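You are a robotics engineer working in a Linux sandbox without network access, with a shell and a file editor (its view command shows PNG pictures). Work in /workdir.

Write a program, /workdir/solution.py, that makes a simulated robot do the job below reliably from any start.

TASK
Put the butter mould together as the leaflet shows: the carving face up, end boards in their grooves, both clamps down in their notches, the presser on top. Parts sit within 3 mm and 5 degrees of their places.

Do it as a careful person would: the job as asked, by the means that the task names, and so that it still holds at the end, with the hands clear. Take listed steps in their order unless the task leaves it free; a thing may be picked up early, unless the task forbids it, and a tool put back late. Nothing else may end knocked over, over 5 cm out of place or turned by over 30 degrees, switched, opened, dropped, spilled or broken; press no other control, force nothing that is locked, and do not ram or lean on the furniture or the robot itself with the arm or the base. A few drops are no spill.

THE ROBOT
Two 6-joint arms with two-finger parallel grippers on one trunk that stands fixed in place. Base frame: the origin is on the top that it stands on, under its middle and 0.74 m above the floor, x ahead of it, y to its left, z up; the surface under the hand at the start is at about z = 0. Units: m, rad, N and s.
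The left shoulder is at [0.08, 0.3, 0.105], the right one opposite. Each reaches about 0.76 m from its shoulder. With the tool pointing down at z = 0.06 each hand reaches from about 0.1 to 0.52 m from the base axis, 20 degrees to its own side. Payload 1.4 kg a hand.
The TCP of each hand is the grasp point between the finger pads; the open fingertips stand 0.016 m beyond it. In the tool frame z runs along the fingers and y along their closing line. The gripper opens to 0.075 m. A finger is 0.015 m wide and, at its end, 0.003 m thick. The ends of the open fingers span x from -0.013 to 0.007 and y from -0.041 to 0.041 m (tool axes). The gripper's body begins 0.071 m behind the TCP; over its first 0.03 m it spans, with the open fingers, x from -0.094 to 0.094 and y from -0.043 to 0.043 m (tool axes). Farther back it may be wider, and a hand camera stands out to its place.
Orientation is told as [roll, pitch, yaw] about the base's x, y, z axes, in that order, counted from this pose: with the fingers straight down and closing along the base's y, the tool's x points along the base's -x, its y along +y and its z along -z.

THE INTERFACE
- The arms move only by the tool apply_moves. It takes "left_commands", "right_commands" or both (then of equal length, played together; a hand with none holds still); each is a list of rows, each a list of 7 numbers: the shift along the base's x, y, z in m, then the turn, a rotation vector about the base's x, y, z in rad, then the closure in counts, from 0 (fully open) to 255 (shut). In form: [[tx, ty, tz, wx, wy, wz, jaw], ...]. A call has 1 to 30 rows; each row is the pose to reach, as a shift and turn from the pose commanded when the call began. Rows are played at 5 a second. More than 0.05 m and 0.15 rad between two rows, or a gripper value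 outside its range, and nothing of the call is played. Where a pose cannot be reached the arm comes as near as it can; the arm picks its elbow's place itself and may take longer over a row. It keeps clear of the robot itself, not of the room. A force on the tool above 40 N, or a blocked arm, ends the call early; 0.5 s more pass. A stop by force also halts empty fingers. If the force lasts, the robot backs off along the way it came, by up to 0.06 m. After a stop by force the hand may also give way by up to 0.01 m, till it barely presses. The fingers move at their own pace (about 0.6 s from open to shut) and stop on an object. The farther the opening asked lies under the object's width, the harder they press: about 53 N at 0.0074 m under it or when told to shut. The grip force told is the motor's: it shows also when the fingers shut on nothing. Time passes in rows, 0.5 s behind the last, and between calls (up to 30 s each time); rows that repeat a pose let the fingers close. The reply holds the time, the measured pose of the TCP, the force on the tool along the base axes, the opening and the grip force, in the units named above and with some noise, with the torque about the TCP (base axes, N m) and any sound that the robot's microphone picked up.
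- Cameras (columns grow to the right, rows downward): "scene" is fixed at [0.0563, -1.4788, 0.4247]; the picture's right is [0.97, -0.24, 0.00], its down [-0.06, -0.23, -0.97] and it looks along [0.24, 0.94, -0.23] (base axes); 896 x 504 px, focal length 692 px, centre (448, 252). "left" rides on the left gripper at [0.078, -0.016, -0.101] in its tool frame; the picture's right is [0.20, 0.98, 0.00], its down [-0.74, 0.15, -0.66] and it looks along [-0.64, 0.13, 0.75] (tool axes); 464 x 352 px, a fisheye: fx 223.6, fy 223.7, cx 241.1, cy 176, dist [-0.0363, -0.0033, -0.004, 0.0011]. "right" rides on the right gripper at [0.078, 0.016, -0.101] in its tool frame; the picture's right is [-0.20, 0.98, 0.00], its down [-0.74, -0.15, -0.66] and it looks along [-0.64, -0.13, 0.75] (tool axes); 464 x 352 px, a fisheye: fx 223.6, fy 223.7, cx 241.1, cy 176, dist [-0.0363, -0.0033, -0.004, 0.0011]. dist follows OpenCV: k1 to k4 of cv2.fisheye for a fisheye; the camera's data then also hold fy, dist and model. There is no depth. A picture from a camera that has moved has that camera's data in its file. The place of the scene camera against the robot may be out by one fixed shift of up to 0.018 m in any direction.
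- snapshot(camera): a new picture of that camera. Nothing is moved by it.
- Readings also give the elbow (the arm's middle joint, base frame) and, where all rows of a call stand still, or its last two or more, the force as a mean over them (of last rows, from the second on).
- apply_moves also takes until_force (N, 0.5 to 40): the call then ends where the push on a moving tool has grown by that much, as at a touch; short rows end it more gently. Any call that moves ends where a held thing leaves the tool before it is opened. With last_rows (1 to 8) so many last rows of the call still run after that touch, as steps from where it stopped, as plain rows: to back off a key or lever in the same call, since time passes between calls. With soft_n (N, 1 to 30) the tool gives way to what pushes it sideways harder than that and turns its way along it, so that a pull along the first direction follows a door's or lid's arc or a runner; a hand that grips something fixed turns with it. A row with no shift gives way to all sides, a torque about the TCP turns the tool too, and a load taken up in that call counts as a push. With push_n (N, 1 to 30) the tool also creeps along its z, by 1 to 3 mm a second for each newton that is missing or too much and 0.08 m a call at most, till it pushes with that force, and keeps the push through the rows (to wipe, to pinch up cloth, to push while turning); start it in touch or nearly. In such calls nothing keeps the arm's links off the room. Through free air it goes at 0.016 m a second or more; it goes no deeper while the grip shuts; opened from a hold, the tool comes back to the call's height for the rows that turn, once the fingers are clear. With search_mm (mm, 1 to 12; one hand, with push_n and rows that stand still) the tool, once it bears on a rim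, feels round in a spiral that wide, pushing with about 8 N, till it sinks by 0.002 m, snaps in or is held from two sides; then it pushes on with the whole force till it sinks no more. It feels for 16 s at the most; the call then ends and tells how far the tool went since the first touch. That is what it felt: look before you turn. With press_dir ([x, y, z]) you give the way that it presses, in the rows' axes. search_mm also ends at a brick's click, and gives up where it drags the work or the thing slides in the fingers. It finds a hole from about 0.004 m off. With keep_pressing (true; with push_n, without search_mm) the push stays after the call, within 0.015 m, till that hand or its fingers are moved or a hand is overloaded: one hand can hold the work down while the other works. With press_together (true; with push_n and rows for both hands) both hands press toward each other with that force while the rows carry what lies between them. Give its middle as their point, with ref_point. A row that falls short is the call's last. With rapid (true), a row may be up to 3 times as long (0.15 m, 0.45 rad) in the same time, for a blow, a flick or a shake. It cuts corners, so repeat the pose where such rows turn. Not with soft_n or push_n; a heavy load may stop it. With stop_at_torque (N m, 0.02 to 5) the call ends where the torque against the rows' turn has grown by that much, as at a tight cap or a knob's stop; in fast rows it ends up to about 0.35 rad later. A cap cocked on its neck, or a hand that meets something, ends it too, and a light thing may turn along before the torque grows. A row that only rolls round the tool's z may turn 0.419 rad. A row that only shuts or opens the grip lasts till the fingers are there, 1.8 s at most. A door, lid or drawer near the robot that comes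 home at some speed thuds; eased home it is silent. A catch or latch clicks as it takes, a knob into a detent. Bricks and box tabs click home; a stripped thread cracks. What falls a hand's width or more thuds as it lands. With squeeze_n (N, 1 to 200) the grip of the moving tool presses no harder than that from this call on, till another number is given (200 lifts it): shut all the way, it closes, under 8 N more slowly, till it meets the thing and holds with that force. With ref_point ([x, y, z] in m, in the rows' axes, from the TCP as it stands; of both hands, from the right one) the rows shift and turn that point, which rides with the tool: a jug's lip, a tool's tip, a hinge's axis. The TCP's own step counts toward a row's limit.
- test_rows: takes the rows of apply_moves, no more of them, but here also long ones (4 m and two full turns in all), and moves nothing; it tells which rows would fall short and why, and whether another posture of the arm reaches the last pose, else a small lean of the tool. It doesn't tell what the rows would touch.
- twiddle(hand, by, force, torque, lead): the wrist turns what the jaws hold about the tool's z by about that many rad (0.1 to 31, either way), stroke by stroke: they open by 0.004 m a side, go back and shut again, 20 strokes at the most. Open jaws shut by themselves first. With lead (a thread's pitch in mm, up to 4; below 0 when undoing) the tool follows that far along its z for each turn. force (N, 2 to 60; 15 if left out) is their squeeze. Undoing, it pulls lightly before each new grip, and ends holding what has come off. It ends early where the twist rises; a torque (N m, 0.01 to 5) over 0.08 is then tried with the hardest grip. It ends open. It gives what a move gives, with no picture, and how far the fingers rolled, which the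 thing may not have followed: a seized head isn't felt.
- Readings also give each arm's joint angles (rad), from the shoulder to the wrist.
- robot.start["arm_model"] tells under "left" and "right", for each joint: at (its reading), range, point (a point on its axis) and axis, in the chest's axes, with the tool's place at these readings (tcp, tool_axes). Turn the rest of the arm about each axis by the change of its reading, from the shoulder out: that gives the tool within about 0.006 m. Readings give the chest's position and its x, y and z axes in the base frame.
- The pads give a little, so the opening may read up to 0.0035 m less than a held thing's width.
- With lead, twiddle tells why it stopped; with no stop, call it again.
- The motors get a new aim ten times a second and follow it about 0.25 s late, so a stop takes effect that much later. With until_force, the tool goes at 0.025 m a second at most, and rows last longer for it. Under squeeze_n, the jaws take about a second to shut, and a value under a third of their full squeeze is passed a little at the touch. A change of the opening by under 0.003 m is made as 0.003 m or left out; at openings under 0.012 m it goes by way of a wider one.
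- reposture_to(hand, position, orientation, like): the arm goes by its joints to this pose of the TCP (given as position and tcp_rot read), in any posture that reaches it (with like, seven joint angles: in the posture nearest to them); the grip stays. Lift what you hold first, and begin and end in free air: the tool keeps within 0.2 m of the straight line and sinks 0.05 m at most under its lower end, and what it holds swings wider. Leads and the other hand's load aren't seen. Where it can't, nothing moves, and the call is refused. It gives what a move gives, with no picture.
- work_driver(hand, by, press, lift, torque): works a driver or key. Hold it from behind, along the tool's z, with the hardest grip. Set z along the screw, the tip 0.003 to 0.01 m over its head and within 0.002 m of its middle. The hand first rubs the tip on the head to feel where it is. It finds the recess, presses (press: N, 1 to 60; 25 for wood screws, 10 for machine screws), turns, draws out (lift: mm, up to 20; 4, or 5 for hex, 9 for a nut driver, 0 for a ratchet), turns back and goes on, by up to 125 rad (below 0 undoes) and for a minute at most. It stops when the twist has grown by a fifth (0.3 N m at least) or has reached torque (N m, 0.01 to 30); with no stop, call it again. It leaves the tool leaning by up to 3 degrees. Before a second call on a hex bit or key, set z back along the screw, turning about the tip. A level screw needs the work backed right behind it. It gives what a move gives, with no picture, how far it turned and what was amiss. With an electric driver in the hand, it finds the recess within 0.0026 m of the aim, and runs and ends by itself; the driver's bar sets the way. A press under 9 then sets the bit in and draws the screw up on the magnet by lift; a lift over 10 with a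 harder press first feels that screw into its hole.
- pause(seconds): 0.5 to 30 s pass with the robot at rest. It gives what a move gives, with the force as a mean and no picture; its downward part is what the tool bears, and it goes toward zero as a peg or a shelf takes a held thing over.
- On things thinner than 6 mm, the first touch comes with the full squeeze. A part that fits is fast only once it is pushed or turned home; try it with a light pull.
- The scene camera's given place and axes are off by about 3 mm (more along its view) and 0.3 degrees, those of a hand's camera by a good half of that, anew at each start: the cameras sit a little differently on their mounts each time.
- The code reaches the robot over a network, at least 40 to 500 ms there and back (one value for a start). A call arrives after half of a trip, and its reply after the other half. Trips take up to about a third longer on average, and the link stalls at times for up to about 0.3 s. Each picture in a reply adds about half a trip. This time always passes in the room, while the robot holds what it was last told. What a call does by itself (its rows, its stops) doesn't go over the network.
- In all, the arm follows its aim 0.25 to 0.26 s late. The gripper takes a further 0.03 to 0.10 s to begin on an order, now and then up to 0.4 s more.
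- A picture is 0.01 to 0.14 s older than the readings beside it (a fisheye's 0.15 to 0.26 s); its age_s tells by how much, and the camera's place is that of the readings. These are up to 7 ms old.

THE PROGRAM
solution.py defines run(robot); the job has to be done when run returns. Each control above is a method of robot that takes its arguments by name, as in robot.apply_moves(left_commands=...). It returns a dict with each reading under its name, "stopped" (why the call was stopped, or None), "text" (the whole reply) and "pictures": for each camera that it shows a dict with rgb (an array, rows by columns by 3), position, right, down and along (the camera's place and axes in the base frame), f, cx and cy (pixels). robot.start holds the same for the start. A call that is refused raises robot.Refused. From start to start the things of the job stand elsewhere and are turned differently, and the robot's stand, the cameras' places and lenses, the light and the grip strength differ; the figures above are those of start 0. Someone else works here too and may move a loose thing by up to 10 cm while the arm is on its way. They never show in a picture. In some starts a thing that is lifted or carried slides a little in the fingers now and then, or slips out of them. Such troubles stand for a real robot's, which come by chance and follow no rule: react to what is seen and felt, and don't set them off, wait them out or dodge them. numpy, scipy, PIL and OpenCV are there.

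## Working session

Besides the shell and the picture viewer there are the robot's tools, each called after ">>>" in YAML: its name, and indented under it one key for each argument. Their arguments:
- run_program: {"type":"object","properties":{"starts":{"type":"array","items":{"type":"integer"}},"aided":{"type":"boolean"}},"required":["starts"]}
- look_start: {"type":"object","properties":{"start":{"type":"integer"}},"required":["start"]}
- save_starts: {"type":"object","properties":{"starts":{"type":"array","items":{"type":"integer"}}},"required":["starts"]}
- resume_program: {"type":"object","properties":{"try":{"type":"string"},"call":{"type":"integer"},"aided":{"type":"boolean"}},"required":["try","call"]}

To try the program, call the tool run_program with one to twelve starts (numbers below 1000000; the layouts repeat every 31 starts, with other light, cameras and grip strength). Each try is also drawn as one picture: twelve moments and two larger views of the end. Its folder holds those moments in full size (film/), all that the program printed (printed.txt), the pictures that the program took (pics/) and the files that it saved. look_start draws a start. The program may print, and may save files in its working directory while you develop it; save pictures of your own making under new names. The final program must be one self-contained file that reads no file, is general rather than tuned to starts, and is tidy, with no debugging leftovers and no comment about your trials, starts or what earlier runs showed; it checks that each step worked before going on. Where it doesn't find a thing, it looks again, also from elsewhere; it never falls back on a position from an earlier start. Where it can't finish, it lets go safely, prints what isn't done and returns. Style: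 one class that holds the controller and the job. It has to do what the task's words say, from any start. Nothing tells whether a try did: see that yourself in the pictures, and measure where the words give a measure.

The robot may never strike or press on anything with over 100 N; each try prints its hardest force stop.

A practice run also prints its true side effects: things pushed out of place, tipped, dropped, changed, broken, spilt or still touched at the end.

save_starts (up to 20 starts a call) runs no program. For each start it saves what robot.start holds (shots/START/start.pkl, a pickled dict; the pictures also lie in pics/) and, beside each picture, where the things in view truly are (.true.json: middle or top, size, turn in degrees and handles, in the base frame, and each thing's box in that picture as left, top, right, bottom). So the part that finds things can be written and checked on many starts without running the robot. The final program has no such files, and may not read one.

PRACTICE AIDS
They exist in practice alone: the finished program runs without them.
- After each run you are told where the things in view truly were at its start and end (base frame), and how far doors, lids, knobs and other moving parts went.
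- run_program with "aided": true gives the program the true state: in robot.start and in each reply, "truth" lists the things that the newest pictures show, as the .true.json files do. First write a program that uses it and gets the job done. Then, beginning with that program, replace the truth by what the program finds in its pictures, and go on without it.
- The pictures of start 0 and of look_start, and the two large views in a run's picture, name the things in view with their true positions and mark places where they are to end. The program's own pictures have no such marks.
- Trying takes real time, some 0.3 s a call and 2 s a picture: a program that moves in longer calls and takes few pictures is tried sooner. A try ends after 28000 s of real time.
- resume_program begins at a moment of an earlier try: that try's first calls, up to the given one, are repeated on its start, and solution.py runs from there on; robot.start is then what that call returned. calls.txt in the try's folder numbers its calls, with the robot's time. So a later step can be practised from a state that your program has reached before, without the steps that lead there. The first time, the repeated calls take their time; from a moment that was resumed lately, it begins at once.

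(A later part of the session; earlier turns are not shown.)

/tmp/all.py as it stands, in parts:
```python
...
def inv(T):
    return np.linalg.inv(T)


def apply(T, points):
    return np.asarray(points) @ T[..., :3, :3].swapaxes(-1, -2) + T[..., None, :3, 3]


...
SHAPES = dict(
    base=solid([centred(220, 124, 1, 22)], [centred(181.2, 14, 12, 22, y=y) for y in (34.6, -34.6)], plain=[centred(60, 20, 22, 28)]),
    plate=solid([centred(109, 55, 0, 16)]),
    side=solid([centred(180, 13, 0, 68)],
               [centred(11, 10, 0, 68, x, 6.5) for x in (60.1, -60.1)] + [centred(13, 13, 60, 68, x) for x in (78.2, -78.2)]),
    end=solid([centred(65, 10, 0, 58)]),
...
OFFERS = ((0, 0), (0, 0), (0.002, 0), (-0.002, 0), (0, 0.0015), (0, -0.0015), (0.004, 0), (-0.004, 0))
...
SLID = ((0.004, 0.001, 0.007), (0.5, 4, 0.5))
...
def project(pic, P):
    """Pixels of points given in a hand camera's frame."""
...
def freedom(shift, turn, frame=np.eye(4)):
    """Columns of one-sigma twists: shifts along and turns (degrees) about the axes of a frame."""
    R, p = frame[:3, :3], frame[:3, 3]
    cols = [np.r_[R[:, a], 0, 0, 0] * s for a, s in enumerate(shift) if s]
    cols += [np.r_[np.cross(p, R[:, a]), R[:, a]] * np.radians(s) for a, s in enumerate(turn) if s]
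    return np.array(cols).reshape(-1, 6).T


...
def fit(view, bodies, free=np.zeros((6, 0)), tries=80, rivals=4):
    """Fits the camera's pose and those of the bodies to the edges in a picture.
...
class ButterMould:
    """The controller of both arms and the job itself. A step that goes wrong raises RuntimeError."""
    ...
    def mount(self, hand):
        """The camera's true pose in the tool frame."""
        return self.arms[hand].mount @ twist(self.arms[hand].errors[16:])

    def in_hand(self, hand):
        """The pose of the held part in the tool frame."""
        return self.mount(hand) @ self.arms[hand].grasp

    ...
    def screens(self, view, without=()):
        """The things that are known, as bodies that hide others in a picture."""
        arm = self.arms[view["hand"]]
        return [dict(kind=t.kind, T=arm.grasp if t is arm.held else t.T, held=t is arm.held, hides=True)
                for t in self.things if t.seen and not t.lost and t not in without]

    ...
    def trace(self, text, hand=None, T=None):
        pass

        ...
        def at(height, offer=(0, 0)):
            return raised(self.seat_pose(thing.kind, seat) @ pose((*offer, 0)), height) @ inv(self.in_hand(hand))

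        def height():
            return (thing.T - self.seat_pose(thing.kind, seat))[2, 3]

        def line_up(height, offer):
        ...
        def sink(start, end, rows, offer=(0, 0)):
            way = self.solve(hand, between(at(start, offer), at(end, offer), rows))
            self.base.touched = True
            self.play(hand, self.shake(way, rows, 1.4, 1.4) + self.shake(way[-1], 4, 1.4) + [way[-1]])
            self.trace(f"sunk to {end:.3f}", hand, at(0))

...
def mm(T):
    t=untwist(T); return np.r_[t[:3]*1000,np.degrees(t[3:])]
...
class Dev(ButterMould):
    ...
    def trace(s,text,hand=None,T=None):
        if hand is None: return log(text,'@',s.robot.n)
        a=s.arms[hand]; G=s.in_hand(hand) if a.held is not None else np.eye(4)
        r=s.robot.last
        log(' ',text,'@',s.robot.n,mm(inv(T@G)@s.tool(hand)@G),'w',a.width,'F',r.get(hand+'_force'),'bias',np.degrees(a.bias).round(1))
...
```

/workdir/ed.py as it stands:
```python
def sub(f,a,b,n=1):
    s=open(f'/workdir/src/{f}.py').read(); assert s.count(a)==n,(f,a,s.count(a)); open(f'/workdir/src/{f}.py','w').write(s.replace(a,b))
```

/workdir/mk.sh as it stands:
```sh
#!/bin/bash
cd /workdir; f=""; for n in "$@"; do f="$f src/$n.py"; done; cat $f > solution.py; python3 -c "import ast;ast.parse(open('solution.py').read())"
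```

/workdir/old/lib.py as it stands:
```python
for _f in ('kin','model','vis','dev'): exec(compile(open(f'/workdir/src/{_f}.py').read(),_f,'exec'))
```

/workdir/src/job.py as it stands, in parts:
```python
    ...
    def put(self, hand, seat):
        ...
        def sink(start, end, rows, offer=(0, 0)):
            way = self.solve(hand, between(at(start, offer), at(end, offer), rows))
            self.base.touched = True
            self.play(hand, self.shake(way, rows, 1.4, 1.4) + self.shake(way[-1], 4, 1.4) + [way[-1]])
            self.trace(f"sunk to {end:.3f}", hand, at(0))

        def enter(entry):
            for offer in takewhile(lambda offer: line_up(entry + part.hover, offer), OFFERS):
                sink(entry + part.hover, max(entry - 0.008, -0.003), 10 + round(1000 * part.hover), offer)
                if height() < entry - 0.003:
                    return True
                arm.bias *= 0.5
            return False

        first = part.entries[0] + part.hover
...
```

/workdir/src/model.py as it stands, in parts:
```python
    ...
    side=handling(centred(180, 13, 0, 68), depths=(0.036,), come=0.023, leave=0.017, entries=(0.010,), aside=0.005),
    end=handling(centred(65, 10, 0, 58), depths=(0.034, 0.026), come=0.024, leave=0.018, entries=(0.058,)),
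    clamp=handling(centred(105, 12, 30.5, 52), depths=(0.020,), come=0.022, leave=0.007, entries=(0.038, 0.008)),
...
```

```bash
cd /workdir && cat src/vis.py src/srch.py; cat /tmp/v1.py; cat t9.py
```

```text
def project(pic, P):
    """Pixels of points given in a hand camera's frame."""
    r = np.maximum(np.hypot(P[..., 0], P[..., 1]), 1e-9)
    a = np.arctan2(r, P[..., 2])
    a2, k = a * a, pic["dist"]
    s = a * (1 + a2 * (k[0] + a2 * (k[1] + a2 * (k[2] + a2 * k[3])))) / r
    return np.stack([pic["f"] * s * P[..., 0] + pic["cx"], pic["fy"] * s * P[..., 1] + pic["cy"]], -1)


def rays(pic, uv):
    """Unit rays of pixels in a hand camera's frame."""
    x, y = (uv[..., 0] - pic["cx"]) / pic["f"], (uv[..., 1] - pic["cy"]) / pic["fy"]
    d = np.maximum(np.hypot(x, y), 1e-9)
    a, k = d, pic["dist"]
    for _ in range(6):
        a2 = a * a
        a = d / (1 + a2 * (k[0] + a2 * (k[1] + a2 * (k[2] + a2 * k[3]))))
    s = np.sin(a) / d
    return np.stack([x * s, y * s, np.cos(a)], -1)


def camera_pose(pic):
    return pose(pic["position"], Rotation.from_matrix(np.array([pic["right"], pic["down"], pic["along"]]).T).as_rotvec())


def freedom(shift, turn, frame=np.eye(4)):
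    """Columns of one-sigma twists: shifts along and turns (degrees) about the axes of a frame."""
    R, p = frame[:3, :3], frame[:3, 3]
    cols = [np.r_[R[:, a], 0, 0, 0] * s for a, s in enumerate(shift) if s]
    cols += [np.r_[np.cross(p, R[:, a]), R[:, a]] * np.radians(s) for a, s in enumerate(turn) if s]
    return np.array(cols).reshape(-1, 6).T


def warmth(colour):
    """How much redder than blue colours are: most for wood, least for the trays."""
    return np.log((colour[..., 0].clip(0) + 6) / (colour[..., 2].clip(0) + 6))


def view_mask(pic, mount, width):
    """Pixels that show the room and not the fingers or the rim of the lens."""
    h, w = pic["rgb"].shape[:2]
    mask = np.zeros((h, w), np.uint8)
    cv2.circle(mask, (round(pic["cx"]), round(pic["cy"])), 228, 1, -1)
    mask[256:], mask[:2], mask[:, :2], mask[:, -2:] = 0, 0, 0, 0
    fingers = np.zeros((h, w), np.uint8)
    corners = np.array([(8, 0, 18), (8, 5, 18), (-9, 0, 18), (-9, 5, 18), (8, 0, -75), (8, 29, -75), (8, 29, -52), (-65, 0, -55), (-65, 8, -55)]) / 1000
    t = np.linspace(0, 1, 5)[:, None, None, None]
    hull = (corners[:, None] * t + corners[None] * (1 - t)).reshape(-1, 3)
    for s in (1, -1):
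        uv = project(pic, apply(inv(mount), (hull + (0, width / 2, 0)) * (1, s, 1)))
        cv2.fillConvexPoly(fingers, cv2.convexHull(np.round(uv).astype(np.int32)), 1)
    core = cv2.erode(fingers, np.ones((1, 29), np.uint8))
    smooth = cv2.blur(pic["rgb"].astype(np.float32), (3, 3))
    warm, light = warmth(smooth), smooth.sum(-1)
    plain = (core & mask) > 0
    other = (warm > np.median(warm[plain]) + 0.35) | (light > 2 * np.median(light[plain]))
    return cv2.erode(mask & ~(core | fingers & ~other), np.ones((3, 3), np.uint8))


def cast(bodies, poses, directions):
    """Depth and index of the body that each camera ray meets first (-1 for none)."""
    depth, which = np.full(len(directions), np.inf), np.full(len(directions), -1)
    for i, (body, T) in enumerate(zip(bodies, poses)):
        hit = first_hit(inv(T)[:3, 3], directions @ T[:3, :3], SHAPES[body["kind"]].boxes)
        which[hit < depth] = i
        depth = np.minimum(depth, hit)
    return depth, which


def seen_edges(view, bodies, poses):
    """The pieces of edge that the camera should see, with their pixels and normals."""
    pic, mask = view["pic"], view["mask"]
    used = [i for i, b in enumerate(bodies) if not b.get("hides")]
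    owner = np.concatenate([np.full(len(SHAPES[bodies[i]["kind"]].mid), i) for i in used])
    index = np.concatenate([np.arange(len(SHAPES[bodies[i]["kind"]].mid)) for i in used])
    mid = np.concatenate([apply(poses[i], SHAPES[bodies[i]["kind"]].mid) for i in used])
    half = np.concatenate([SHAPES[bodies[i]["kind"]].half @ poses[i][:3, :3].T for i in used])
    P = mid[:, None] + half[:, None] * np.linspace(-1, 1, 5)[:, None]
    uv = project(pic, P)
    along = uv[:, -1] - uv[:, 0]
    length = np.linalg.norm(along, axis=1)
    px = np.clip(np.round(uv).astype(int), 0, np.array(mask.shape[::-1]) - 1)
    keep = np.flatnonzero(mask[px[..., 1], px[..., 0]].all(1) & (length > 1.2))
    ends = P[keep][:, ::2].reshape(-1, 3)
    far = np.linalg.norm(ends, axis=1)
    clear = cast(bodies, poses, ends / far[:, None])[0] > far - 0.0007
    keep = keep[clear.reshape(-1, 3).all(1)]
    normal = along[keep, ::-1] * (1, -1) / length[keep, None]
    uv = uv[keep]
    beside = uv[:, 2, None] + normal[:, None] * np.array([-2.5, 2.5])[:, None]
    tones = np.array([SHAPES[b["kind"]].tone for b in bodies] + [0.0])
    tone = tones[cast(bodies, poses, rays(pic, beside.reshape(-1, 2)))[1]].reshape(-1, 2)
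    gap = uv[None, :, 2] - uv[:, None, 2]
    across = np.abs((gap * normal[:, None]).sum(-1))
    crowd = (across < 2.2) & ((normal @ normal.T) ** 2 > 0.9) & (norm(gap) < 0.7 * length[keep] + 2)
    mid, half = mid[keep], half[keep]
    line = np.linalg.norm(np.cross(mid[None] - mid[:, None], half[:, None]), axis=-1) < 4e-4 * np.linalg.norm(half, axis=1)[:, None]
    return dict(owner=owner[keep], index=index[keep], P=mid, uv=uv, normal=normal, step=np.sign(tone[:, 1] - tone[:, 0]),
                weight=np.minimum(length[keep] / 6, 1) * np.where((crowd & ~line).any(1), 0.25, 1.0))


def edge_peaks(view, edges, reach, count=5):
    """For each piece of edge, the offsets (pixels) and strengths of the sharpest steps across it."""
    n = len(edges["uv"])
    d = np.arange(-reach - 4, reach + 4.1, 0.5)
    at = (edges["uv"][:, :, None] + edges["normal"][:, None, None] * d[:, None]).astype(np.float32).reshape(n * 5, -1, 2)
    colour = cv2.remap(view["image"], at, None, cv2.INTER_CUBIC).reshape(n, 5, -1, 3).mean(1)
    valid = cv2.remap(view["mask"], at, None, cv2.INTER_NEAREST).reshape(n, 5, -1).all(1)[:, 8:-8]
    slope = colour[:, 3:] - colour[:, :-3]
    slope = (slope[:, 1:] + slope[:, :-1]) / 2
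    size = np.linalg.norm(slope, axis=-1)
    here, before, after = size[:, 6:-6], size[:, 5:-7], size[:, 7:-5]
    level = np.linalg.norm(colour[:, 8:-8], axis=-1) + 40
    sharp = np.maximum(here - np.minimum(size[:, :-12], size[:, 12:]), 0) / level
    strength = sharp ** 2 / (sharp ** 2 + 0.035 ** 2)
    warm = warmth(colour)
    rise = (warm[:, 12:-4] - warm[:, 4:-12]) * edges["step"][:, None]
    strength *= np.where(edges["step"][:, None] != 0, np.clip(rise / 0.2, 0.1, 1), 0.6)
    strength *= (here > before) & (here >= after) & valid
    offset = d[8:-8] + 0.25 * (after - before) / np.maximum(2 * here - before - after, 1e-6)
    best = np.argsort(-strength, 1)[:, :count]
    strength = np.take_along_axis(strength, best, 1)
    return np.where(strength > 0, np.take_along_axis(offset, best, 1), 0), strength


def fit(view, bodies, free=np.zeros((6, 0)), tries=80, rivals=4):
    """Fits the camera's pose and those of the bodies to the edges in a picture.

    view["C"] and each body's "T" are first guesses; free and each body's "free" hold their one-sigma twists.
    A body that is "held" has its pose in the camera's frame, the others in the room's; one that "hides" is not fitted.
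    """
    frees = [free] + [b.get("free", np.zeros((6, 0))) for b in bodies]
    first = np.cumsum([0] + [f.shape[1] for f in frees])
    size = first[-1]
    rng = np.random.default_rng(0)

    def place(u):
        moves = [twist(f @ u[a:b]) for f, a, b in zip(frees, first, first[1:])]
        C = view["C"] @ moves[0]
        own = [b["T"] @ m for b, m in zip(bodies, moves[1:])]
        return C, own, [T if b.get("held") else inv(C) @ T for b, T in zip(bodies, own)]

    def slopes(edges, poses):
        P, J = edges["P"], np.zeros((len(edges["P"]), size))
        g = np.stack([((project(view["pic"], P + e) - edges["uv"][:, 2]) * edges["normal"]).sum(1) for e in np.eye(3) * 1e-5], 1) / 1e-5
        for i, (b, T) in enumerate(zip(bodies, poses)):
            m = edges["owner"] == i
            own = g[m] @ T[:3, :3]
            J[m, first[i + 1]:first[i + 2]] = np.hstack([own, np.cross(apply(inv(T), P[m]), own)]) @ frees[i + 1]
            if not b.get("held"):
                J[m, :first[1]] = -np.hstack([g[m], np.cross(P[m], g[m])]) @ frees[0]
        return J

    def descend(u, reach, scatter, widths):
        """Fits from u and from starts scattered about it; returns all fits, their scores and what they rest on."""
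        poses = place(u)[2]
        edges = seen_edges(view, bodies, poses)
        if len(edges["P"]) < 5:
            return None
        J = slopes(edges, poses)
        spread = np.percentile(norm(J), 85)
        if reach is None:
            reach, widths = np.clip(2.5 * spread, 6, 36), np.geomspace(np.clip(spread / 2, 2, 6), 1.2, 7)
        else:
            scatter = min(1.0, scatter / spread)
        offset, strength = edge_peaks(view, edges, round(reach), 6 if reach > 10 else 3)
        U = u + scatter * rng.normal(size=(tries if scatter else 1, size))
        U[0] = u
        for s in widths:
            near = strength * np.exp(-0.5 * ((offset - ((U - u) @ J.T)[..., None]) / s) ** 2)
            total = near.sum(-1) + 1e-12
            w = edges["weight"] * total / (total + 0.25) / max(s, 0.7) ** 2
            H = (J.T * w[:, None]) @ J + np.eye(size)
            U = np.linalg.solve(H, ((w * ((near * offset).sum(-1) / total + J @ u)) @ J)[..., None])[..., 0]
        near = (strength * np.exp(-0.5 * ((offset - ((U - u) @ J.T)[..., None]) / 0.9) ** 2)).max(-1)
        score = (edges["weight"] * (np.log1p(near / 0.25) - 0.6)).sum(1) - 0.5 * (U ** 2).sum(1)
        order = np.argsort(-score)
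        return dict(U=U[order], u=U[order[0]], score=score[order[0]], near=near[order[0]], H=H[order[0]], edges=edges, J=J)

    coarse = descend(np.zeros(size), None, 1.0, None)
    if coarse is None:
        return None
    starts, fits = [], []
    for u in coarse["U"]:
        if len(starts) < rivals and all(np.percentile(np.abs(coarse["J"] @ (u - v)), 90) > 2.5 for v in starts):
            starts.append(u)
            found = descend(u, 10, 4, np.geomspace(2.5, 0.9, 6))
            fits.append(found and descend(found["u"], 4, 0, (1.2, 0.9, 0.7)))
    best = max(filter(None, fits), key=lambda found: found["score"], default=None)
    for _ in range(2):
        best = best and descend(best["u"], 4, 0, (0.7, 0.6, 0.6))
    if best is None:
        return None
    edges = best["edges"]
    cover = np.bincount(edges["owner"], edges["weight"], len(bodies))
    hits = np.bincount(edges["owner"], edges["weight"] * np.minimum(best["near"] / 0.4, 1), len(bodies))
    C, own, _ = place(best["u"])
    return dict(best, C=C, T=own, cover=cover, match=hits / np.maximum(cover, 1e-6), cov=inv(best["H"]))


def clues(view, bodies):
    """What a picture shows beyond some known bodies: maps of the parts' and boards' colours, and of edges by their direction."""
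    pic, mask, C = view["pic"], view["mask"] > 0, view["C"]
    h, w = mask.shape
    directions = rays(pic, np.stack(np.meshgrid(np.arange(0.5, w, 2), np.arange(0.5, h, 2)), -1))
    poses = [b["T"] if b.get("held") else inv(C) @ b["T"] for b in bodies]
    tones = np.array([SHAPES[b["kind"]].tone for b in bodies] + [0.0])
    known = tones[cast(bodies, poses, directions.reshape(-1, 3))[1]].reshape(directions.shape[:2])
    down = directions @ C[:3, :3].T
    ground = C[:2, 3] - down[..., :2] * C[2, 3] / np.minimum(down[..., 2:], -1e-3)
    known, ground = known.repeat(2, 0).repeat(2, 1), ground.repeat(2, 0).repeat(2, 1)
    table = mask & (np.abs(ground - (0.3, 0)) < (0.33, 0.8)).all(-1)
    smooth = cv2.GaussianBlur(view["image"], (0, 0), 0.8)
    warm, red, light = warmth(smooth), warmth(smooth[..., [0, 1, 1]]), np.log(smooth.sum(-1) + 10)
    bare = table & (light > np.percentile(light[table], 60))
    warm, red, light = (shade - np.median(shade[bare]) for shade in (warm, red, light))
    wood = np.clip((warm - 0.25 + np.clip(-0.4 * light - 0.3, 0, 0.25)) / 0.1, -1, 1)
    dark = np.clip(np.min([(red - 0.05) / 0.04, (1.75 * red - 0.75 * warm - 0.04) / 0.04, (-light - 0.25) / 0.15], 0), -1, 1)
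    grey = np.where(np.maximum(wood, dark) > 0, 0, np.clip((-warm - 0.15) / 0.1, -1, 1))
    fresh = np.ones((h, w), np.float32)
    if bodies:
        lines = seen_edges(view, [dict(b, hides=False) for b in bodies], poses)["uv"]
        cv2.polylines(fresh, np.round(lines[:, 2:3] + 1.4 * (lines[:, ::4] - lines[:, 2:3])).astype(np.int32), False, 0.3, 3)
    slope = np.stack(np.gradient(smooth, axis=(1, 0)), -1) / (norm(smooth) + 40)[..., None, None]
    edges = []
    for angle in np.arange(8) * np.pi / 8:
        along = np.array([np.cos(angle), np.sin(angle)])
        stroke = cv2.line(np.zeros((7, 7), np.float32), *(np.round(3 + s * along).astype(int).tolist() for s in (-3, 3)), 1)
        step = norm(cv2.filter2D(slope @ (along[::-1] * (1, -1)), -1, stroke / stroke.sum()))
        step = np.maximum(step - 1.5 * cv2.filter2D(norm(slope @ along), -1, stroke / stroke.sum()), 0)
        ridge = step > 0.6 * cv2.dilate(step, np.ones((5, 5), np.uint8))
        edges.append((fresh * ridge * step ** 2 / (step ** 2 + 0.012 ** 2)).astype(np.float32))
    blurred = [[(cv2.GaussianBlur(cv2.dilate(e, np.ones((k, k), np.uint8)), (0, 0), 0.5 * k) - 0.35) * mask for e in edges] for k in (5, 3, 1)]
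    most = np.where(known > 0, 0.05, 1)
    colour = dict(wood=np.minimum(wood, most) * mask, dark=np.minimum(dark, most) * mask, grey=np.where(known < 0, -1, grey) * mask)
    return dict(edges=np.array(blurred), mask=view["mask"] * (fresh == 1), colour=colour, ground=ground, table=table)


def tint(view, clue, shape, T):
    """How much of a shape's own colour shows at points within it, for poses T in the camera's frame: from -1 to 1."""
    u, v = np.round(project(view["pic"], apply(T, shape.core))).astype(int).clip(0, np.array(view["mask"].shape[::-1]) - 1).T
    return clue["colour"][shape.colour][v, u]


def likeness(view, clue, shape, T, level):
    """How well a shape at poses T in the camera's frame fits the clues, in pixels of edge."""
    pic = view["pic"]
    eye = -(T[:, None, :3, 3] @ T[:, :3, :3])[:, 0] - shape.middle
    area = np.abs(eye) @ (shape.size.prod() / shape.size) * pic["f"] ** 2 / norm(eye) ** 3
    which, piece = np.nonzero(shape.shown[(eye @ SPHERE.T).argmax(1)])
    uv = project(pic, apply(T, shape.long_mid)[which, piece])
    run = project(pic, apply(T, shape.long_mid + shape.long_half)[which, piece]) - uv
    u, v = np.round(uv).astype(int).clip(0, np.array(view["mask"].shape[::-1]) - 1).T
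    direction = np.round(np.arctan2(run[:, 1], run[:, 0]) * 8 / np.pi).astype(int) % 8
    lines = np.bincount(which, 2 * norm(run) * clue["edges"][level, direction, v, u], len(T))
    return lines + np.sqrt(area) * 6 * np.minimum(tint(view, clue, shape, T), 0.2).mean(0)


def search(view, clue, kind, spot, rng, count=40000):
    """The likeliest poses of a thing near a spot, the best first; a part may lie on any of its faces, or lean."""
    shape, C, loose = SHAPES[kind], view["C"], kind not in LANDMARKS
    near = clue["table"] & (norm(clue["ground"] - spot) < 0.3) & (clue["colour"][shape.colour] > -0.5)
    if not near.any():
        return []
    v, u = np.nonzero(near)
    chance = np.maximum(clue["colour"][shape.colour][near], 0.15)
    down = rays(view["pic"], np.c_[u, v][rng.choice(len(u), count, p=chance / chance.sum())]) @ C[:3, :3].T
    T = flat(0, 0, 0, rng.uniform(0, 2 * np.pi, count))
    support = np.zeros(count)
    if loose:
        support = rng.choice((0, 0.008, 0.022, 0.04, 0.08), count, p=(0.3, 0.35, 0.2, 0.1, 0.05))
        lean = rng.uniform(-0.8, 0.8, count) * (rng.random(count) < 0.4)
        chance = np.abs(CUBE[:, 2, :3]) @ (1 / shape.size) * np.where(CUBE[:, 2, 2] > 0.5, 2, 1)
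        T = T @ pose(turn=lean[:, None] * np.eye(3)[rng.integers(2, size=count)]) @ CUBE[rng.choice(len(CUBE), count, p=chance / chance.sum())]
    height = support + np.abs(T[:, 2, :3]) @ shape.size / 2
    T[:, :3, 3] = C[:3, 3] + down * ((height - C[2, 3]) / down[:, 2])[:, None]
    T, origin = inv(C) @ T, pose(-shape.middle)
    score = np.concatenate([likeness(view, clue, shape, some @ origin, 0) for some in np.array_split(T, 10)])
    sway = (0.003, 0.003, 0.003, 0.04, 0.04, 0.04) if loose else (0.004, 0.004, 0.002, 0.012, 0.012, 0.03)
    for keep, level, size in ((400, 0, 2.0), (300, 0, 1.4), (200, 1, 1.0), (150, 1, 0.7), (100, 2, 0.5), (100, 2, 0.35), (100, 2, 0.25)):
        steps = size * rng.normal(size=(keep, 30, 6)) * sway * (rng.random((keep, 30, 6)) < 0.6)
        steps[:, 0] = 0
        tried = T[np.argsort(-score)[:keep], None] @ twist(steps)
        rise = C[2] @ tried
        low = rise[..., 3] - np.abs(rise[..., :3]) @ shape.size / 2
        score = likeness(view, clue, shape, tried.reshape(-1, 4, 4) @ origin, level).reshape(keep, -1)
        score -= 5000 * np.maximum(np.maximum(-low - 0.015, low - (0.095 if loose else 0.015)), 0)
        T, score = tried[np.arange(keep), score.argmax(1)], score.max(1)
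    found, corners = [], shape.corners - shape.middle
    for i in np.argsort(-score):
        distinct = all(norm(apply(T[i], corners)[:, None] - apply(F, corners)).min(1).max() > 0.012 for F in found)
        if score[i] > max(20, 0.6 * score.max()) and distinct:
            found.append(T[i])
    found = [C @ F for F in found[:4]]
    if not loose:
        found = [flat(*(F[:3, 3] + (F - C)[:3, 3] * (shape.middle[2] - F[2, 3]) / (F - C)[2, 3]), yaw_of(F)) for F in found]
    return [F @ origin for F in found]
def check_grasp(self, view):
    hand, arm = view["hand"], self.arms[view["hand"]]
    skin = apply(self.in_hand(hand), SHAPES[arm.held.kind].skin)
    ahead = skin[skin[:, 0] > 0.012]
    mask = view["mask"]
    if len(ahead):
        front = np.zeros_like(mask)
        cv2.fillConvexPoly(front, cv2.convexHull(np.round(project(view["pic"], apply(inv(self.mount(hand)), ahead))).astype(np.int32)), 1)
        lens = np.zeros_like(mask); cv2.circle(lens, (round(view['pic']["cx"]), round(view['pic']["cy"])), 227, 1, -1); lens[256:]=0; lens[:3]=0
        mask = mask | cv2.dilate(front, np.ones((KK, KK), np.uint8)) & lens
    _cg(self, dict(view, mask=mask))
KK=15
_cg=ButterMould.check_grasp; ButterMould.check_grasp=check_grasp
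# replay check_grasp on recorded pictures; errors against the truth
exec(open('lib.py').read())
import os
if len(sys.argv)>3: exec(open(sys.argv[3]).read())
rows=[]
for d in sorted(glob.glob('runs/'+sys.argv[1]))[int(sys.argv[2])::2]:
    run=d.split('/')[-1]; V=pickle.load(open(d+'/record.pkl','rb'))['views']; last=None
    S=[pickle.loads(v['state']) for v in V]; s=Dev(Replay(int(run.split('start')[1]))); lens={h:a.lens for h,a in s.arms.items()}
    for v,st,nx in zip(V,S,S[1:]):
        h=v['hand']; a=st['arms'][h]
        if a.held is None: last=None; continue
        s.__dict__.update(pickle.loads(v['state'])); s.robot.r.pic=v['pic']; b=s.arms[h]
        if last and last[0]==(h,a.held.number): b.grasp,b.anchor=last[1:]
        before=b.anchor; s.check_grasp(s.snap(h)); last=((h,a.held.number),b.grasp,b.anchor)
        if nx['arms'][h].held is None or not v['truth'] or norm((a.held.T-st['base'].T)[:2,3])>0.12 or len(nx['sightings'])==len(st['sightings']): continue
        k=a.held.kind; C=nx['sightings'][-1].camera
        tb=[t for t in v['truth'] if KIND.get(t['name'])=='base']; tp=[t for t in v['truth'] if KIND.get(t['name'])==k]
        if not tb or not tp: continue
        Bt=flat(*tb[0]['centre'][:2],0,np.radians(tb[0]['yaw']))
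        if (inv(Bt)@nx['base'].T)[0,0]<0: Bt=Bt@HALF_TURN
        E=[]
        for g in (nx['arms'][h].grasp,b.grasp):
            P=C@g; c=apply(P,[SHAPES[k].middle if k!='presser' else (0,0,.03)])[0]
            E.append(min((P[:3,:3].T@(c-apply(inv(Bt),[t['centre']])[0]) for t in tp),key=norm)*1000)
        rows.append((run,v['n'],k,*E,not np.allclose(before,b.anchor)))
pickle.dump(rows,open(f'/tmp/g{sys.argv[2]}.pkl','wb'))
```

```bash
cd /workdir && sed -n 272,314p src/ctl.py; sed -n 1,14p src/see.py; cat src/dev.py src/exp7.py src/exp8.py; cat /tmp/rep.py; cat /tmp/many.sh
```

```text
        if clear(0, 1, 0.03):
            return []
        for wanted, spread in product((0.03, 0.01), (0.12, 0.25, 0.5)):
            t = self.rng.uniform(-0.3, 1.3, (500, 1)).clip(0, 1)
            q = start * (1 - t) + goal * t + spread * self.rng.normal(size=(500, 6)) * (0.4, 1, 1, 1, 0.4, 0.2)
            q = q[margin(q) > 0.05]
            nodes, known = np.r_[nodes[:2], q[self.gaps(hand, q) > wanted + 0.005][:100] if len(q) else q], {}
            length = norm((nodes[:, None] - nodes) * levers)
            total = length[0, 2:, None] + length[2:, 2:] + length[2:, 1]
            for i, j in np.transpose(np.unravel_index(np.argsort(total, None), total.shape)) + 2:
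                if len(known) < 300 and clear(0, i, wanted) and clear(j, 1, wanted) and clear(i, j, wanted):
                    return [nodes[i], nodes[j]]
        raise RuntimeError(f"there is no clear way for the {hand} arm")

    def travel(self, hand, goal):
        """Lifts a hand to travelling height and takes it to joint readings up there."""
        arm = self.arms[hand]
        rise = self.ascent(hand, arm.goal)
        if arm.astray:
            self.play(hand, rise)
            self.take_over(hand)
            rise = rise[-1:]
        way = [*rise, rise[-1], *self.route(hand, rise[-1], goal), goal, goal]
        arm.bias = np.zeros(6)
        self.play(hand, way)

    def park(self, hand):
        """Draws a hand back, high and to its own side."""
        rest = np.array([0.6 * SIGN[hand], -0.5, 1.9, 1.1, np.pi / 2, 0.0])
        if np.abs(self.arms[hand].goal - rest).max() > 0.01:
            self.travel(hand, rest)

    def approach(self, hand, thing, target):
        """Brings the tool down to the pose that target() gives, looking at a thing from high up and again from there."""
        for turn in range(4):
            way = self.ascent(hand, self.solve(hand, target()))[::-1]
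            if turn and self.off(hand, self.tool(hand, way[0])) < 0.03:
                self.play(hand, way + way[-1:])
                return self.look(hand, thing)
            self.travel(hand, way[0])
            self.look(hand, thing)
        raise RuntimeError(f"the {hand} hand does not get over the {thing.kind}")

    # ---- seeing

    def snap(self, hand):
        """A picture of a hand's camera, with what is needed to measure in it."""
        arm = self.arms[hand]
        pic = self.robot.snapshot(camera=hand)["pictures"][hand]
        C, mask = self.tool(hand) @ self.mount(hand), view_mask(pic, self.mount(hand), arm.width)
        centres, radii = hand_balls(OTHER[hand], self.arms[OTHER[hand]].width)
        for P, radius in zip(apply(inv(C) @ self.tool(OTHER[hand]), centres), radii + 0.007):
            if P[2] > 0.03:
                cv2.circle(mask, np.round(project(pic, P)).astype(int).tolist(), round(pic["f"] * radius / norm(P)), 0, -1)
        return dict(hand=hand, pic=pic, image=pic["rgb"].astype(np.float32), mask=mask, C=C)



import pickle, json, time, traceback, os
np.set_printoptions(precision=2,suppress=True,linewidth=200)
KIND={'butter mould base':'base','grooved mould side':'side','mould end board':'end','mould clamp':'clamp','carved print plate':'plate','butter presser':'presser','mould side board':'rack','mould presser board':'tray'}
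def mm(T):
    t=untwist(T); return np.r_[t[:3]*1000,np.degrees(t[3:])]
LOG=[]
def log(*a):
    LOG.append(' '.join(str(x) for x in a))
class Counted:
    def __init__(s,robot): s.r=robot; s.n=0; s.start=robot.start; s.Refused=robot.Refused; s.last=robot.start; s.pics=0; s.t=0; s.truth=None; s.known=[]
    def __getattr__(s,name):
        def call(**kw):
            s.n+=1
            if name=='snapshot': s.pics+=1
            r=getattr(s.r,name)(**kw)
            if 'truth' in r and name=='snapshot':
                tr=r['truth']; s.truth=tr['things'] if isinstance(tr,dict) else tr
                for t in s.truth:
                    key=(t['name'],np.array([*t['centre'],t.get('tilt',0)/500]))
                    if not any(k==key[0] and np.abs(v-key[1]).max()<0.004 for k,v in s.known):
                        s.known.append(key); log('   truth',KIND.get(t['name'],t['name']),(np.array(t['centre'])*1000).round(),'yaw',t.get('yaw'),'tilt',t.get('tilt'))
            if 't' in r: s.t=r['t']; s.last=r
            if r.get('stopped'): log('   STOP',s.n,r['stopped'],[r[h+'_position'] for h in SIGN])
            odd=[k for k in r if 'reach' in k or 'sound' in k or 'short' in k or 'hear' in k]
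            if odd: log('   ODD',s.n,[(k,r[k]) for k in odd])
            return r
        return call
class Dev(ButterMould):
    quiet=False
    def __init__(s,robot):
        super().__init__(Counted(robot)); s.record=[]; s.nview=0; s.views=[]
    def state(s):
        return pickle.dumps({k:v for k,v in s.__dict__.items() if k not in('robot','record','views','arms')}|dict(arms=s.arms))
    def snap(s,hand):
        v=super().snap(hand); s.nview+=1; v['n']=s.nview; v['call']=s.robot.n; v['width']=s.arms[hand].width; v['mount']=s.mount(hand); v['truth']=s.robot.truth
        lens={h:a.lens for h,a in s.arms.items()}
        for a in s.arms.values(): a.lens={k:x for k,x in a.lens.items() if k!='rgb'}
        s.views.append({k:x for k,x in v.items() if k!='image'}|dict(state=s.state()))
        for h,a in s.arms.items(): a.lens=lens[h]
        return v
    def discover_landmark(s,*a):
        s.quiet=True; super().discover_landmark(*a); s.quiet=False
    def discover_part(s,*a):
        s.quiet=True; super().discover_part(*a); s.quiet=False
    def saw(s,view,bodies,result,what):
        txt='none' if result is None else ' '.join(f"{b['kind']}:{m:.2f}/{c:.0f}" for b,m,c in zip(bodies,result['match'],result['cover']))
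        if result is not None: txt+=f" s {result['score']:.1f} d {mm(inv(view['C'])@result['C']) if what=='camera' else mm(inv(bodies[0]['T'])@result['T'][0])}"
        if not s.quiet: log(f"  fit {len(s.record)} pic {view['n']} call {view['call']} {view['hand']}",txt)
        s.record.append(dict(n=view['n'],res=None if result is None else dict(edges=dict(uv=result['edges']['uv'].astype(np.float32)),near=result['near']),text=txt))
    def trace(s,text,hand=None,T=None):
        if hand is None: return log(text,'@',s.robot.n)
        a=s.arms[hand]; G=s.in_hand(hand) if a.held is not None else np.eye(4)
        r=s.robot.last
        log(' ',text,'@',s.robot.n,mm(inv(T@G)@s.tool(hand)@G),'w',a.width,'F',r.get(hand+'_force'),'bias',np.degrees(a.bias).round(1))
    def save(s):
        log('calls',s.robot.n,'pics',s.robot.pics,'t',s.robot.t,'cpu',round(time.process_time()))
        for h,a in s.arms.items(): log(h,'foot',mm(twist(a.errors[:6])),'off',np.degrees(a.errors[6:12]),'sag',a.errors[12:16]*1000,'mount',mm(twist(a.errors[16:])))
        open('log.txt','w').write('\n'.join(LOG)+'\n'); pickle.dump(dict(fits=s.record,views=s.views),open('record.pkl','wb'))
def run(robot):
    s=Dev(robot)
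    try:
        s.work()
        s.finish()
    except Exception: log(traceback.format_exc()[-1200:]); print(traceback.format_exc().split('\n')[-2])
    s.save()
class Dropper(Dev):
    def __init__(s,robot):
        super().__init__(robot); s.dice=np.random.default_rng(int(robot.start['pictures']['left']['rgb'].sum()))
        s.drops=list(s.dice.choice(['plate','side','side','end','end','clamp','clamp','presser'],2,replace=False)); log('DROPS',s.drops)
    def travel(s,hand,goal):
        a=s.arms[hand]
        if a.held is not None and a.held.kind in s.drops and s.dice.random()<(0.6 if len(s.unseated(a.held.kind))>1 else 1):
            s.drops.remove(a.held.kind); f=float(np.clip(s.dice.uniform(-.3,1.15),0,1)); rise=s.ascent(hand,a.goal)
            q=rise[-1]*(1-f)+goal*f; way=rise+([q] if f else [])
            if f==0: way=rise[:max(1,len(rise)//2)]
            s.play(hand,way); log('DROP',a.held.kind,round(f,2),mm(a.held.T))
            s.play(hand,way[-1:]*3,min(a.width+0.008,0.075)); s.play(hand,way[-1:]*3,0)
        super().travel(hand,goal)
def run(robot):
    s=Dropper(robot)
    try:
        s.work()
        s.finish()
    except Exception: log(traceback.format_exc()[-1200:]); print(traceback.format_exc().split('\n')[-2])
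    s.save()
import pickle,numpy as np
np.set_printoptions(precision=1,suppress=True)
R=pickle.load(open('/tmp/g0.pkl','rb'))+pickle.load(open('/tmp/g1.pkl','rb'))
for k in ('plate','side','end','clamp','presser'):
    o=np.array([r[3] for r in R if r[2]==k]);n=np.array([r[4] for r in R if r[2]==k])
    print(k,len(o),'rms old',np.sqrt((o**2).mean(0)).round(2).tolist(),'new',np.sqrt((n**2).mean(0)).round(2).tolist(),'>3mm old',(np.abs(o).max(1)>3).sum(),'new',(np.abs(n).max(1)>3).sum(),'slides',sum(r[5] for r in R if r[2]==k))
print(' '.join(f"{r[0][1:3]}_{r[0][9:]}:{r[1]}{r[2][0]}({r[4][0]:.0f},{r[4][1]:.0f},{r[4][2]:.0f})" for r in R if np.abs(r[4]).max()>3.3))
#!/bin/bash
# args: list of "N:kinds"
for a in "$@"; do n=${a%%:*}; k=${a#*:}; o=$(timeout 280 python3 /workdir/fake.py $n $k 2>&1); echo "$a $(echo "$o" | grep -c 'hand over') ho, $(echo "$o" | grep -c LIMIT) lim | $(echo "$o" | grep -E 'TROUBLE|Error' | cut -c1-70| sed 's/@.*//' | sort | uniq -c | tr '\n' ';') $(echo "$o" | grep -E 'together|Not done|^calls' | tr '\n' ' ')"; done
```

```bash
cd /workdir && cp -r src /tmp/src_ctx6 && cat > /tmp/e1.py <<'EOF'
from ed import sub
sub('vis', '''def view_mask(pic, mount, width):
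    """Pixels that show the room and not the fingers or the rim of the lens."""
    h, w = pic["rgb"].shape[:2]
    mask = np.zeros((h, w), np.uint8)
    cv2.circle(mask, (round(pic["cx"]), round(pic["cy"])), 228, 1, -1)
    mask[256:], mask[:2], mask[:, :2], mask[:, -2:] = 0, 0, 0, 0
    fingers = np.zeros((h, w), np.uint8)
''', '''def lens_mask(pic):
    """Pixels within the rim of a hand camera's lens and above the gripper's body."""
    mask = cv2.circle(np.zeros(pic["rgb"].shape[:2], np.uint8), (round(pic["cx"]), round(pic["cy"])), 228, 1, -1)
    mask[256:], mask[:2], mask[:, :2], mask[:, -2:] = 0, 0, 0, 0
    return mask


def outline(pic, points):
    """Pixels within the convex outline of points given in a hand camera's frame."""
    corners = cv2.convexHull(np.round(project(pic, points)).astype(np.int32))
    return cv2.fillConvexPoly(np.zeros(pic["rgb"].shape[:2], np.uint8), corners, 1)


def view_mask(pic, mount, width):
    """Pixels that show the room and not the fingers or the rim of the lens."""
''')
sub('vis', '''    hull = (corners[:, None] * t + corners[None] * (1 - t)).reshape(-1, 3)
    for s in (1, -1):
        uv = project(pic, apply(inv(mount), (hull + (0, width / 2, 0)) * (1, s, 1)))
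        cv2.fillConvexPoly(fingers, cv2.convexHull(np.round(uv).astype(np.int32)), 1)
''', '''    finger = (corners[:, None] * t + corners[None] * (1 - t)).reshape(-1, 3) + (0, width / 2, 0)
    mask, fingers = lens_mask(pic), outline(pic, apply(inv(mount), finger)) | outline(pic, apply(inv(mount), finger * (1, -1, 1)))
''')
sub('see', '''        hand, arm = view["hand"], self.arms[view["hand"]]
        pads = inv(''', '''        hand, arm = view["hand"], self.arms[view["hand"]]
        skin = apply(self.in_hand(hand), SHAPES[arm.held.kind].skin)
        ahead = apply(inv(self.mount(hand)), skin[skin[:, 0] > 0.012])
        if len(ahead):
            before_fingers = cv2.dilate(outline(view["pic"], ahead), np.ones((15, 15), np.uint8))
            view = dict(view, mask=view["mask"] | before_fingers & lens_mask(view["pic"]))
        pads = inv(''')
sub('job', '''            self.trace(f"sunk to {end:.3f}", hand, at(0))

        def enter(entry):
            for offer in takewhile(lambda offer: line_up(entry + part.hover, offer), OFFERS):
                sink(entry + part.hover, max(entry - 0.008, -0.003), 10 + round(1000 * part.hover), offer)
                if height() < entry - 0.003:
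                    return True
''', '''            self.trace(f"sunk to {end:.3f}", hand, at(0))
            return height()

        def enter(entry):
            for offer in takewhile(lambda offer: line_up(entry + part.hover, offer), OFFERS):
                if sink(entry + part.hover, max(entry - 0.008, -0.003), 10 + round(1000 * part.hover), offer) < entry - 0.003:
                    # Long guides are tried a second stretch before the part is pushed down them.
                    if entry < 0.05 or sink(height(), entry - 0.022, 6, offer) < entry - 0.014:
                        return True
''')
sub('model', "come=0.024, leave=0.018, entries=(0.058,)),", "come=0.024, leave=0.018, entries=(0.058,), hover=0.007),")
EOF
python3 -c "import sys; sys.path.insert(0,'.'); exec(open('/tmp/e1.py').read())" && ./mk.sh kin model vis srch ctl see job dev exp7 && cat lib.py | head -20 && (python3 t9.py '01[67]_*' 0 & python3 t9.py '01[67]_*' 1; wait; python3 /tmp/rep.py)
```

```text
import sys,glob,pickle,time
exec(compile(''.join(open(f'/workdir/src/{_f}.py').read() for _f in ('kin','model','vis','srch','ctl','see','job','dev')),'/tmp/all.py','exec'))
open('/tmp/all.py','w').write(''.join(open(f'/workdir/src/{_f}.py').read() for _f in ('kin','model','vis','srch','ctl','see','job','dev')))
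exec(open('/workdir/src/tools.py').read())
plate 59 rms old [14.38, 0.58, 0.83] new [14.38, 0.59, 0.83] >3mm old 15 new 15 slides 11
side 129 rms old [0.7, 0.59, 1.43] new [0.64, 0.61, 2.26] >3mm old 6 new 8 slides 18
end 119 rms old [1.72, 0.66, 2.77] new [1.41, 0.59, 1.64] >3mm old 31 new 17 slides 8
clamp 123 rms old [0.97, 0.49, 0.8] new [0.91, 0.5, 0.82] >3mm old 1 new 1 slides 5
presser 45 rms old [0.47, 0.51, 0.94] new [0.47, 0.51, 0.94] >3mm old 0 new 0 slides 6
16_76:29s(-1,1,10) 16_76:30s(-1,1,11) 16_76:31s(-0,1,15) 16_80:18s(0,1,4) 16_82:10p(39,-0,2) 16_82:11p(35,0,1) 16_82:12p(37,1,-1) 16_82:13p(35,0,1) 16_82:14p(37,1,1) 16_82:15p(37,0,0) 16_82:16p(35,1,0) 16_82:17p(33,1,0) 16_82:18p(25,1,1) 16_82:19p(26,0,1) 16_82:20p(22,0,-0) 16_82:44e(-0,-0,6) 16_82:45e(-0,-0,5) 16_82:46e(0,-0,5) 16_82:47e(0,-1,5) 16_82:48e(-0,-1,5) 16_82:49e(-0,-1,5) 16_82:54e(-3,-2,-1) 16_82:55e(-3,-2,-1) 16_82:56e(-3,-1,-1) 17_76:48c(0,0,4) 16_83:16s(-0,-1,4) 16_83:39e(-2,-0,6) 16_83:40e(-2,0,5) 16_83:41e(-2,0,5) 16_83:42e(-2,1,5) 17_85:13p(-4,-0,1) 17_91:19s(-1,-0,8) 17_91:40e(0,0,4)Traceback (most recent call last):
  File "/workdir/t9.py", line 14, in <module>
    before=b.anchor; s.check_grasp(s.snap(h)); last=((h,a.held.number),b.grasp,b.anchor)
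                                   ~~~~~~^^^
  File "/tmp/all.py", line 1665, in snap
    v=super().snap(hand); s.nview+=1; v['n']=s.nview; v['call']=s.robot.n; v['width']=s.arms[hand].width; v['mount']=s.mount(hand); v['truth']=s.robot.truth
  File "/tmp/all.py", line 980, in snap
    C, mask = self.tool(hand) @ self.mount(hand), view_mask(pic, self.mount(hand), arm.width)
                                                  ~~~~~~~~~^^^^^^^^^^^^^^^^^^^^^^^^^^^^^^^^^^
  File "/tmp/all.py", line 412, in view_mask
    mask, fingers = lens_mask(pic), outline(pic, apply(inv(mount), finger)) | outline(pic, apply(inv(mount), finger * (1, -1, 1)))
                                    ~~~~~~~^^^^^^^^^^^^^^^^^^^^^^^^^^^^^^^^
TypeError: outline() missing 4 required positional arguments: 'kind', 'T', 'k', and 'col'
Traceback (most recent call last):
  File "/workdir/t9.py", line 14, in <module>
    before=b.anchor; s.check_grasp(s.snap(h)); last=((h,a.held.number),b.grasp,b.anchor)
                                   ~~~~~~^^^
  File "/tmp/all.py", line 1665, in snap
    v=super().snap(hand); s.nview+=1; v['n']=s.nview; v['call']=s.robot.n; v['width']=s.arms[hand].width; v['mount']=s.mount(hand); v['truth']=s.robot.truth
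  File "/tmp/all.py", line 980, in snap
    C, mask = self.tool(hand) @ self.mount(hand), view_mask(pic, self.mount(hand), arm.width)
                                                  ~~~~~~~~~^^^^^^^^^^^^^^^^^^^^^^^^^^^^^^^^^^
  File "/tmp/all.py", line 412, in view_mask
    mask, fingers = lens_mask(pic), outline(pic, apply(inv(mount), finger)) | outline(pic, apply(inv(mount), finger * (1, -1, 1)))
                                    ~~~~~~~^^^^^^^^^^^^^^^^^^^^^^^^^^^^^^^^
TypeError: outline() missing 4 required positional arguments: 'kind', 'T', 'k', and 'col'
```

```bash
cd /workdir && sed -i 's/def outline(pic/def silhouette(pic/; s/outline(pic, apply/silhouette(pic, apply/g' src/vis.py && sed -i 's/outline(view\["pic"\], ahead)/silhouette(view["pic"], ahead)/' src/see.py && ./mk.sh kin model vis srch ctl see job dev exp7 && (python3 t9.py '01[67]_*' 0 & python3 t9.py '01[67]_*' 1; wait; python3 /tmp/rep.py); echo; python3 - <<'EOF'
import pickle,numpy as np
np.set_printoptions(precision=1,suppress=True)
R=pickle.load(open('/tmp/g0.pkl','rb'))+pickle.load(open('/tmp/g1.pkl','rb'))
for r in R:
    if r[2]=='side' and (np.abs(r[4]).max()>3 or np.abs(r[3]).max()>3): print(r)
EOF
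```

```text
plate 59 rms old [14.38, 0.58, 0.83] new [14.38, 0.59, 0.83] >3mm old 15 new 15 slides 11
side 129 rms old [0.7, 0.59, 1.43] new [0.68, 0.59, 1.33] >3mm old 6 new 5 slides 18
end 119 rms old [1.72, 0.66, 2.77] new [1.41, 0.59, 1.64] >3mm old 31 new 17 slides 8
clamp 123 rms old [0.97, 0.49, 0.8] new [0.91, 0.5, 0.82] >3mm old 1 new 1 slides 5
presser 45 rms old [0.47, 0.51, 0.94] new [0.47, 0.51, 0.94] >3mm old 0 new 0 slides 6
16_80:18s(0,1,4) 16_82:10p(39,-0,2) 16_82:11p(35,0,1) 16_82:12p(37,1,-1) 16_82:13p(35,0,1) 16_82:14p(37,1,1) 16_82:15p(37,0,0) 16_82:16p(35,1,0) 16_82:17p(33,1,0) 16_82:18p(25,1,1) 16_82:19p(26,0,1) 16_82:20p(22,0,-0) 16_82:44e(-0,-0,6) 16_82:45e(-0,-0,5) 16_82:46e(0,-0,5) 16_82:47e(0,-1,5) 16_82:48e(-0,-1,5) 16_82:49e(-0,-1,5) 16_82:54e(-3,-2,-1) 16_82:55e(-3,-2,-1) 16_82:56e(-3,-1,-1) 17_76:48c(0,0,4) 16_83:16s(-0,-1,4) 16_83:39e(-2,-0,6) 16_83:40e(-2,0,5) 16_83:41e(-2,0,5) 16_83:42e(-2,1,5) 17_85:13p(-4,-0,1) 17_91:19s(-1,-0,8) 17_91:40e(0,0,4)

('016_start80', 18, 'side', array([0.4, 0.7, 4.4]), array([0.3, 0.7, 4.4]), True)
('016_start82', 28, 'side', array([ 0. , -1.8,  5.7]), array([ 0.2, -1.7,  3. ]), False)
('017_start84', 20, 'side', array([0.4, 0.8, 3.3]), array([-0.3,  0.3,  0.6]), False)
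('016_start83', 16, 'side', array([-0.2, -0.4,  4.1]), array([-0.2, -0.6,  4.1]), False)
('017_start85', 20, 'side', array([ 0.2, -0.3,  3.3]), array([ 0.2, -0.3,  3.1]), False)
('017_start91', 19, 'side', array([-1.2, -0.2,  7.8]), array([-1.1, -0.2,  7.8]), False)
```

```bash
cd /workdir && cat > /tmp/v2.py <<'EOF'
def refit(self, view, thing, T, slacks, frame=np.eye(4), spin=0.0):
    best = SimpleNamespace(T=T, match=0.0, cover=0.0, score=-np.inf, slack=None)
    out=[]
    for slack in slacks:
        body = dict(kind=thing.kind, T=T, free=np.c_[freedom(*slack, frame), freedom((0, 0, 0), (0, 0, spin))])
        result = fit(view, [body] + self.screens(view, [thing]), tries=150, rivals=5)
        out.append(result and (round(result['score'],1),round(result['match'][0],2),round(result['cover'][0]),mm(inv(T)@result['T'][0])[[0,2,4]].round(1).tolist()))
        if result and (best.slack is None or (result["score"] > best.score + 2.5 and result["match"][0] > np.clip(best.match + 0.15, 0.72, 0.85))):
            best = SimpleNamespace(T=result["T"][0], match=result["match"][0], cover=result["cover"][0], score=result["score"], slack=slack)
    if thing.kind in('end','side') and out[0] and out[1] and (np.abs(np.array(out[0][3])-out[1][3])[:2].max()>2.5) and out[1][0]>out[0][0]: print(run,v['n'],thing.kind,*[[float(x) for x in o[:3]]+[o[3]] for o in out],'ACC' if best.slack is SLID else '')
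    return best
ButterMould.refit=refit
EOF
(python3 t9.py '01[67]_*' 0 /tmp/v2.py > /tmp/o0.txt & python3 t9.py '01[67]_*' 1 /tmp/v2.py > /tmp/o1.txt; wait; cat /tmp/o0.txt /tmp/o1.txt | sort -k1,1 -k2,2n)
```

```text
016_start76 26 side [11.1, 0.78, 48.0, [0.6, -0.4, 0.5]] [15.3, 0.89, 37.0, [-3.9, 0.9, 4.8]] ACC
016_start76 27 side [0.3, 0.5, 40.0, [0.2, 0.3, -0.1]] [12.7, 0.88, 36.0, [-6.9, -1.1, 9.4]] ACC
016_start76 29 side [6.8, 0.75, 39.0, [-0.0, -0.2, 0.5]] [21.1, 0.96, 41.0, [-5.1, -0.8, 7.7]] ACC
016_start76 30 side [15.6, 0.86, 46.0, [-1.2, -0.6, 0.6]] [23.1, 0.95, 45.0, [-3.8, 0.6, 4.8]] ACC
016_start76 49 side [18.3, 0.83, 42.0, [0.7, 0.3, -0.5]] [23.0, 0.9, 40.0, [4.2, -1.4, -4.4]] ACC
016_start76 53 side [7.3, 0.79, 41.0, [-1.4, -0.7, -0.3]] [18.0, 0.88, 45.0, [0.5, -5.6, -1.1]] ACC
016_start76 78 end [9.0, 0.88, 19.0, [-0.1, 0.2, -0.1]] [12.7, 0.98, 22.0, [-3.2, -6.6, 3.6]] ACC
016_start79 42 end [6.2, 0.84, 20.0, [-0.0, -0.6, 0.2]] [10.1, 0.99, 21.0, [-4.1, -3.9, 1.0]] ACC
016_start82 27 side [7.6, 0.71, 46.0, [-0.5, -1.2, -0.4]] [14.3, 0.78, 49.0, [0.0, -4.7, -0.7]] 
016_start82 28 side [7.3, 0.71, 49.0, [-0.0, -2.0, -0.9]] [19.3, 0.77, 50.0, [-0.1, -4.6, -0.6]] 
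016_start82 29 side [8.7, 0.76, 40.0, [-0.6, -0.4, -0.2]] [16.6, 0.91, 42.0, [0.3, -9.2, -0.9]] ACC
016_start82 54 end [3.6, 0.68, 20.0, [0.4, -0.5, 0.0]] [9.1, 0.89, 23.0, [-2.5, -7.2, 0.9]] ACC
016_start83 16 side [5.8, 0.7, 43.0, [-0.3, -0.7, -0.4]] [9.7, 0.72, 45.0, [0.8, -3.6, -1.0]] 
016_start83 17 side [9.3, 0.8, 40.0, [0.2, -0.7, -0.6]] [16.2, 0.87, 42.0, [1.2, -3.7, -1.4]] ACC
016_start83 39 end [5.5, 0.8, 18.0, [-0.3, -0.1, 0.1]] [6.4, 0.8, 20.0, [-0.4, -4.5, 0.9]] 
017_start82 27 side [3.0, 0.66, 49.0, [-0.4, -0.7, -0.0]] [14.8, 0.83, 49.0, [0.1, -5.1, -0.5]] ACC
017_start82 36 end [7.9, 0.88, 20.0, [-0.2, 0.1, -0.0]] [9.2, 0.95, 21.0, [0.5, -2.6, -2.4]] 
017_start82 41 end [4.5, 0.72, 18.0, [0.2, -0.1, -0.0]] [9.8, 0.94, 21.0, [-3.4, -7.7, 1.5]] ACC
017_start84 20 side [13.8, 0.84, 38.0, [-0.3, -0.6, 0.3]] [15.6, 0.85, 39.0, [0.6, 2.2, -0.1]] 
017_start84 27 side [8.7, 0.77, 37.0, [-0.5, -0.1, -0.0]] [11.3, 0.76, 38.0, [-0.6, 3.3, 0.3]] 
017_start85 20 side [16.7, 0.9, 44.0, [0.3, -0.9, -0.6]] [18.0, 0.94, 36.0, [0.1, -3.6, -0.2]] 
017_start85 21 side [16.8, 0.88, 47.0, [0.3, -0.8, -0.7]] [22.3, 0.89, 50.0, [0.4, -3.8, -0.5]] ACC
017_start85 34 end [6.4, 0.78, 21.0, [0.4, -0.2, -0.0]] [10.5, 0.94, 21.0, [-0.5, -3.2, 1.5]] ACC
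017_start87 39 end [3.9, 0.75, 19.0, [0.7, -0.7, 0.3]] [6.7, 0.81, 20.0, [2.7, -3.6, -2.5]] 
017_start91 19 side [4.4, 0.66, 44.0, [-0.3, 0.3, -0.1]] [13.3, 0.78, 46.0, [1.6, -6.5, -1.6]] 
017_start91 20 side [3.4, 0.65, 44.0, [-0.1, -0.2, -0.2]] [15.8, 0.84, 46.0, [1.6, -6.3, -1.7]] ACC
017_start91 41 end [7.3, 0.81, 20.0, [0.3, -0.3, 0.0]] [11.2, 0.93, 22.0, [-1.9, -4.9, 2.4]] ACC
```

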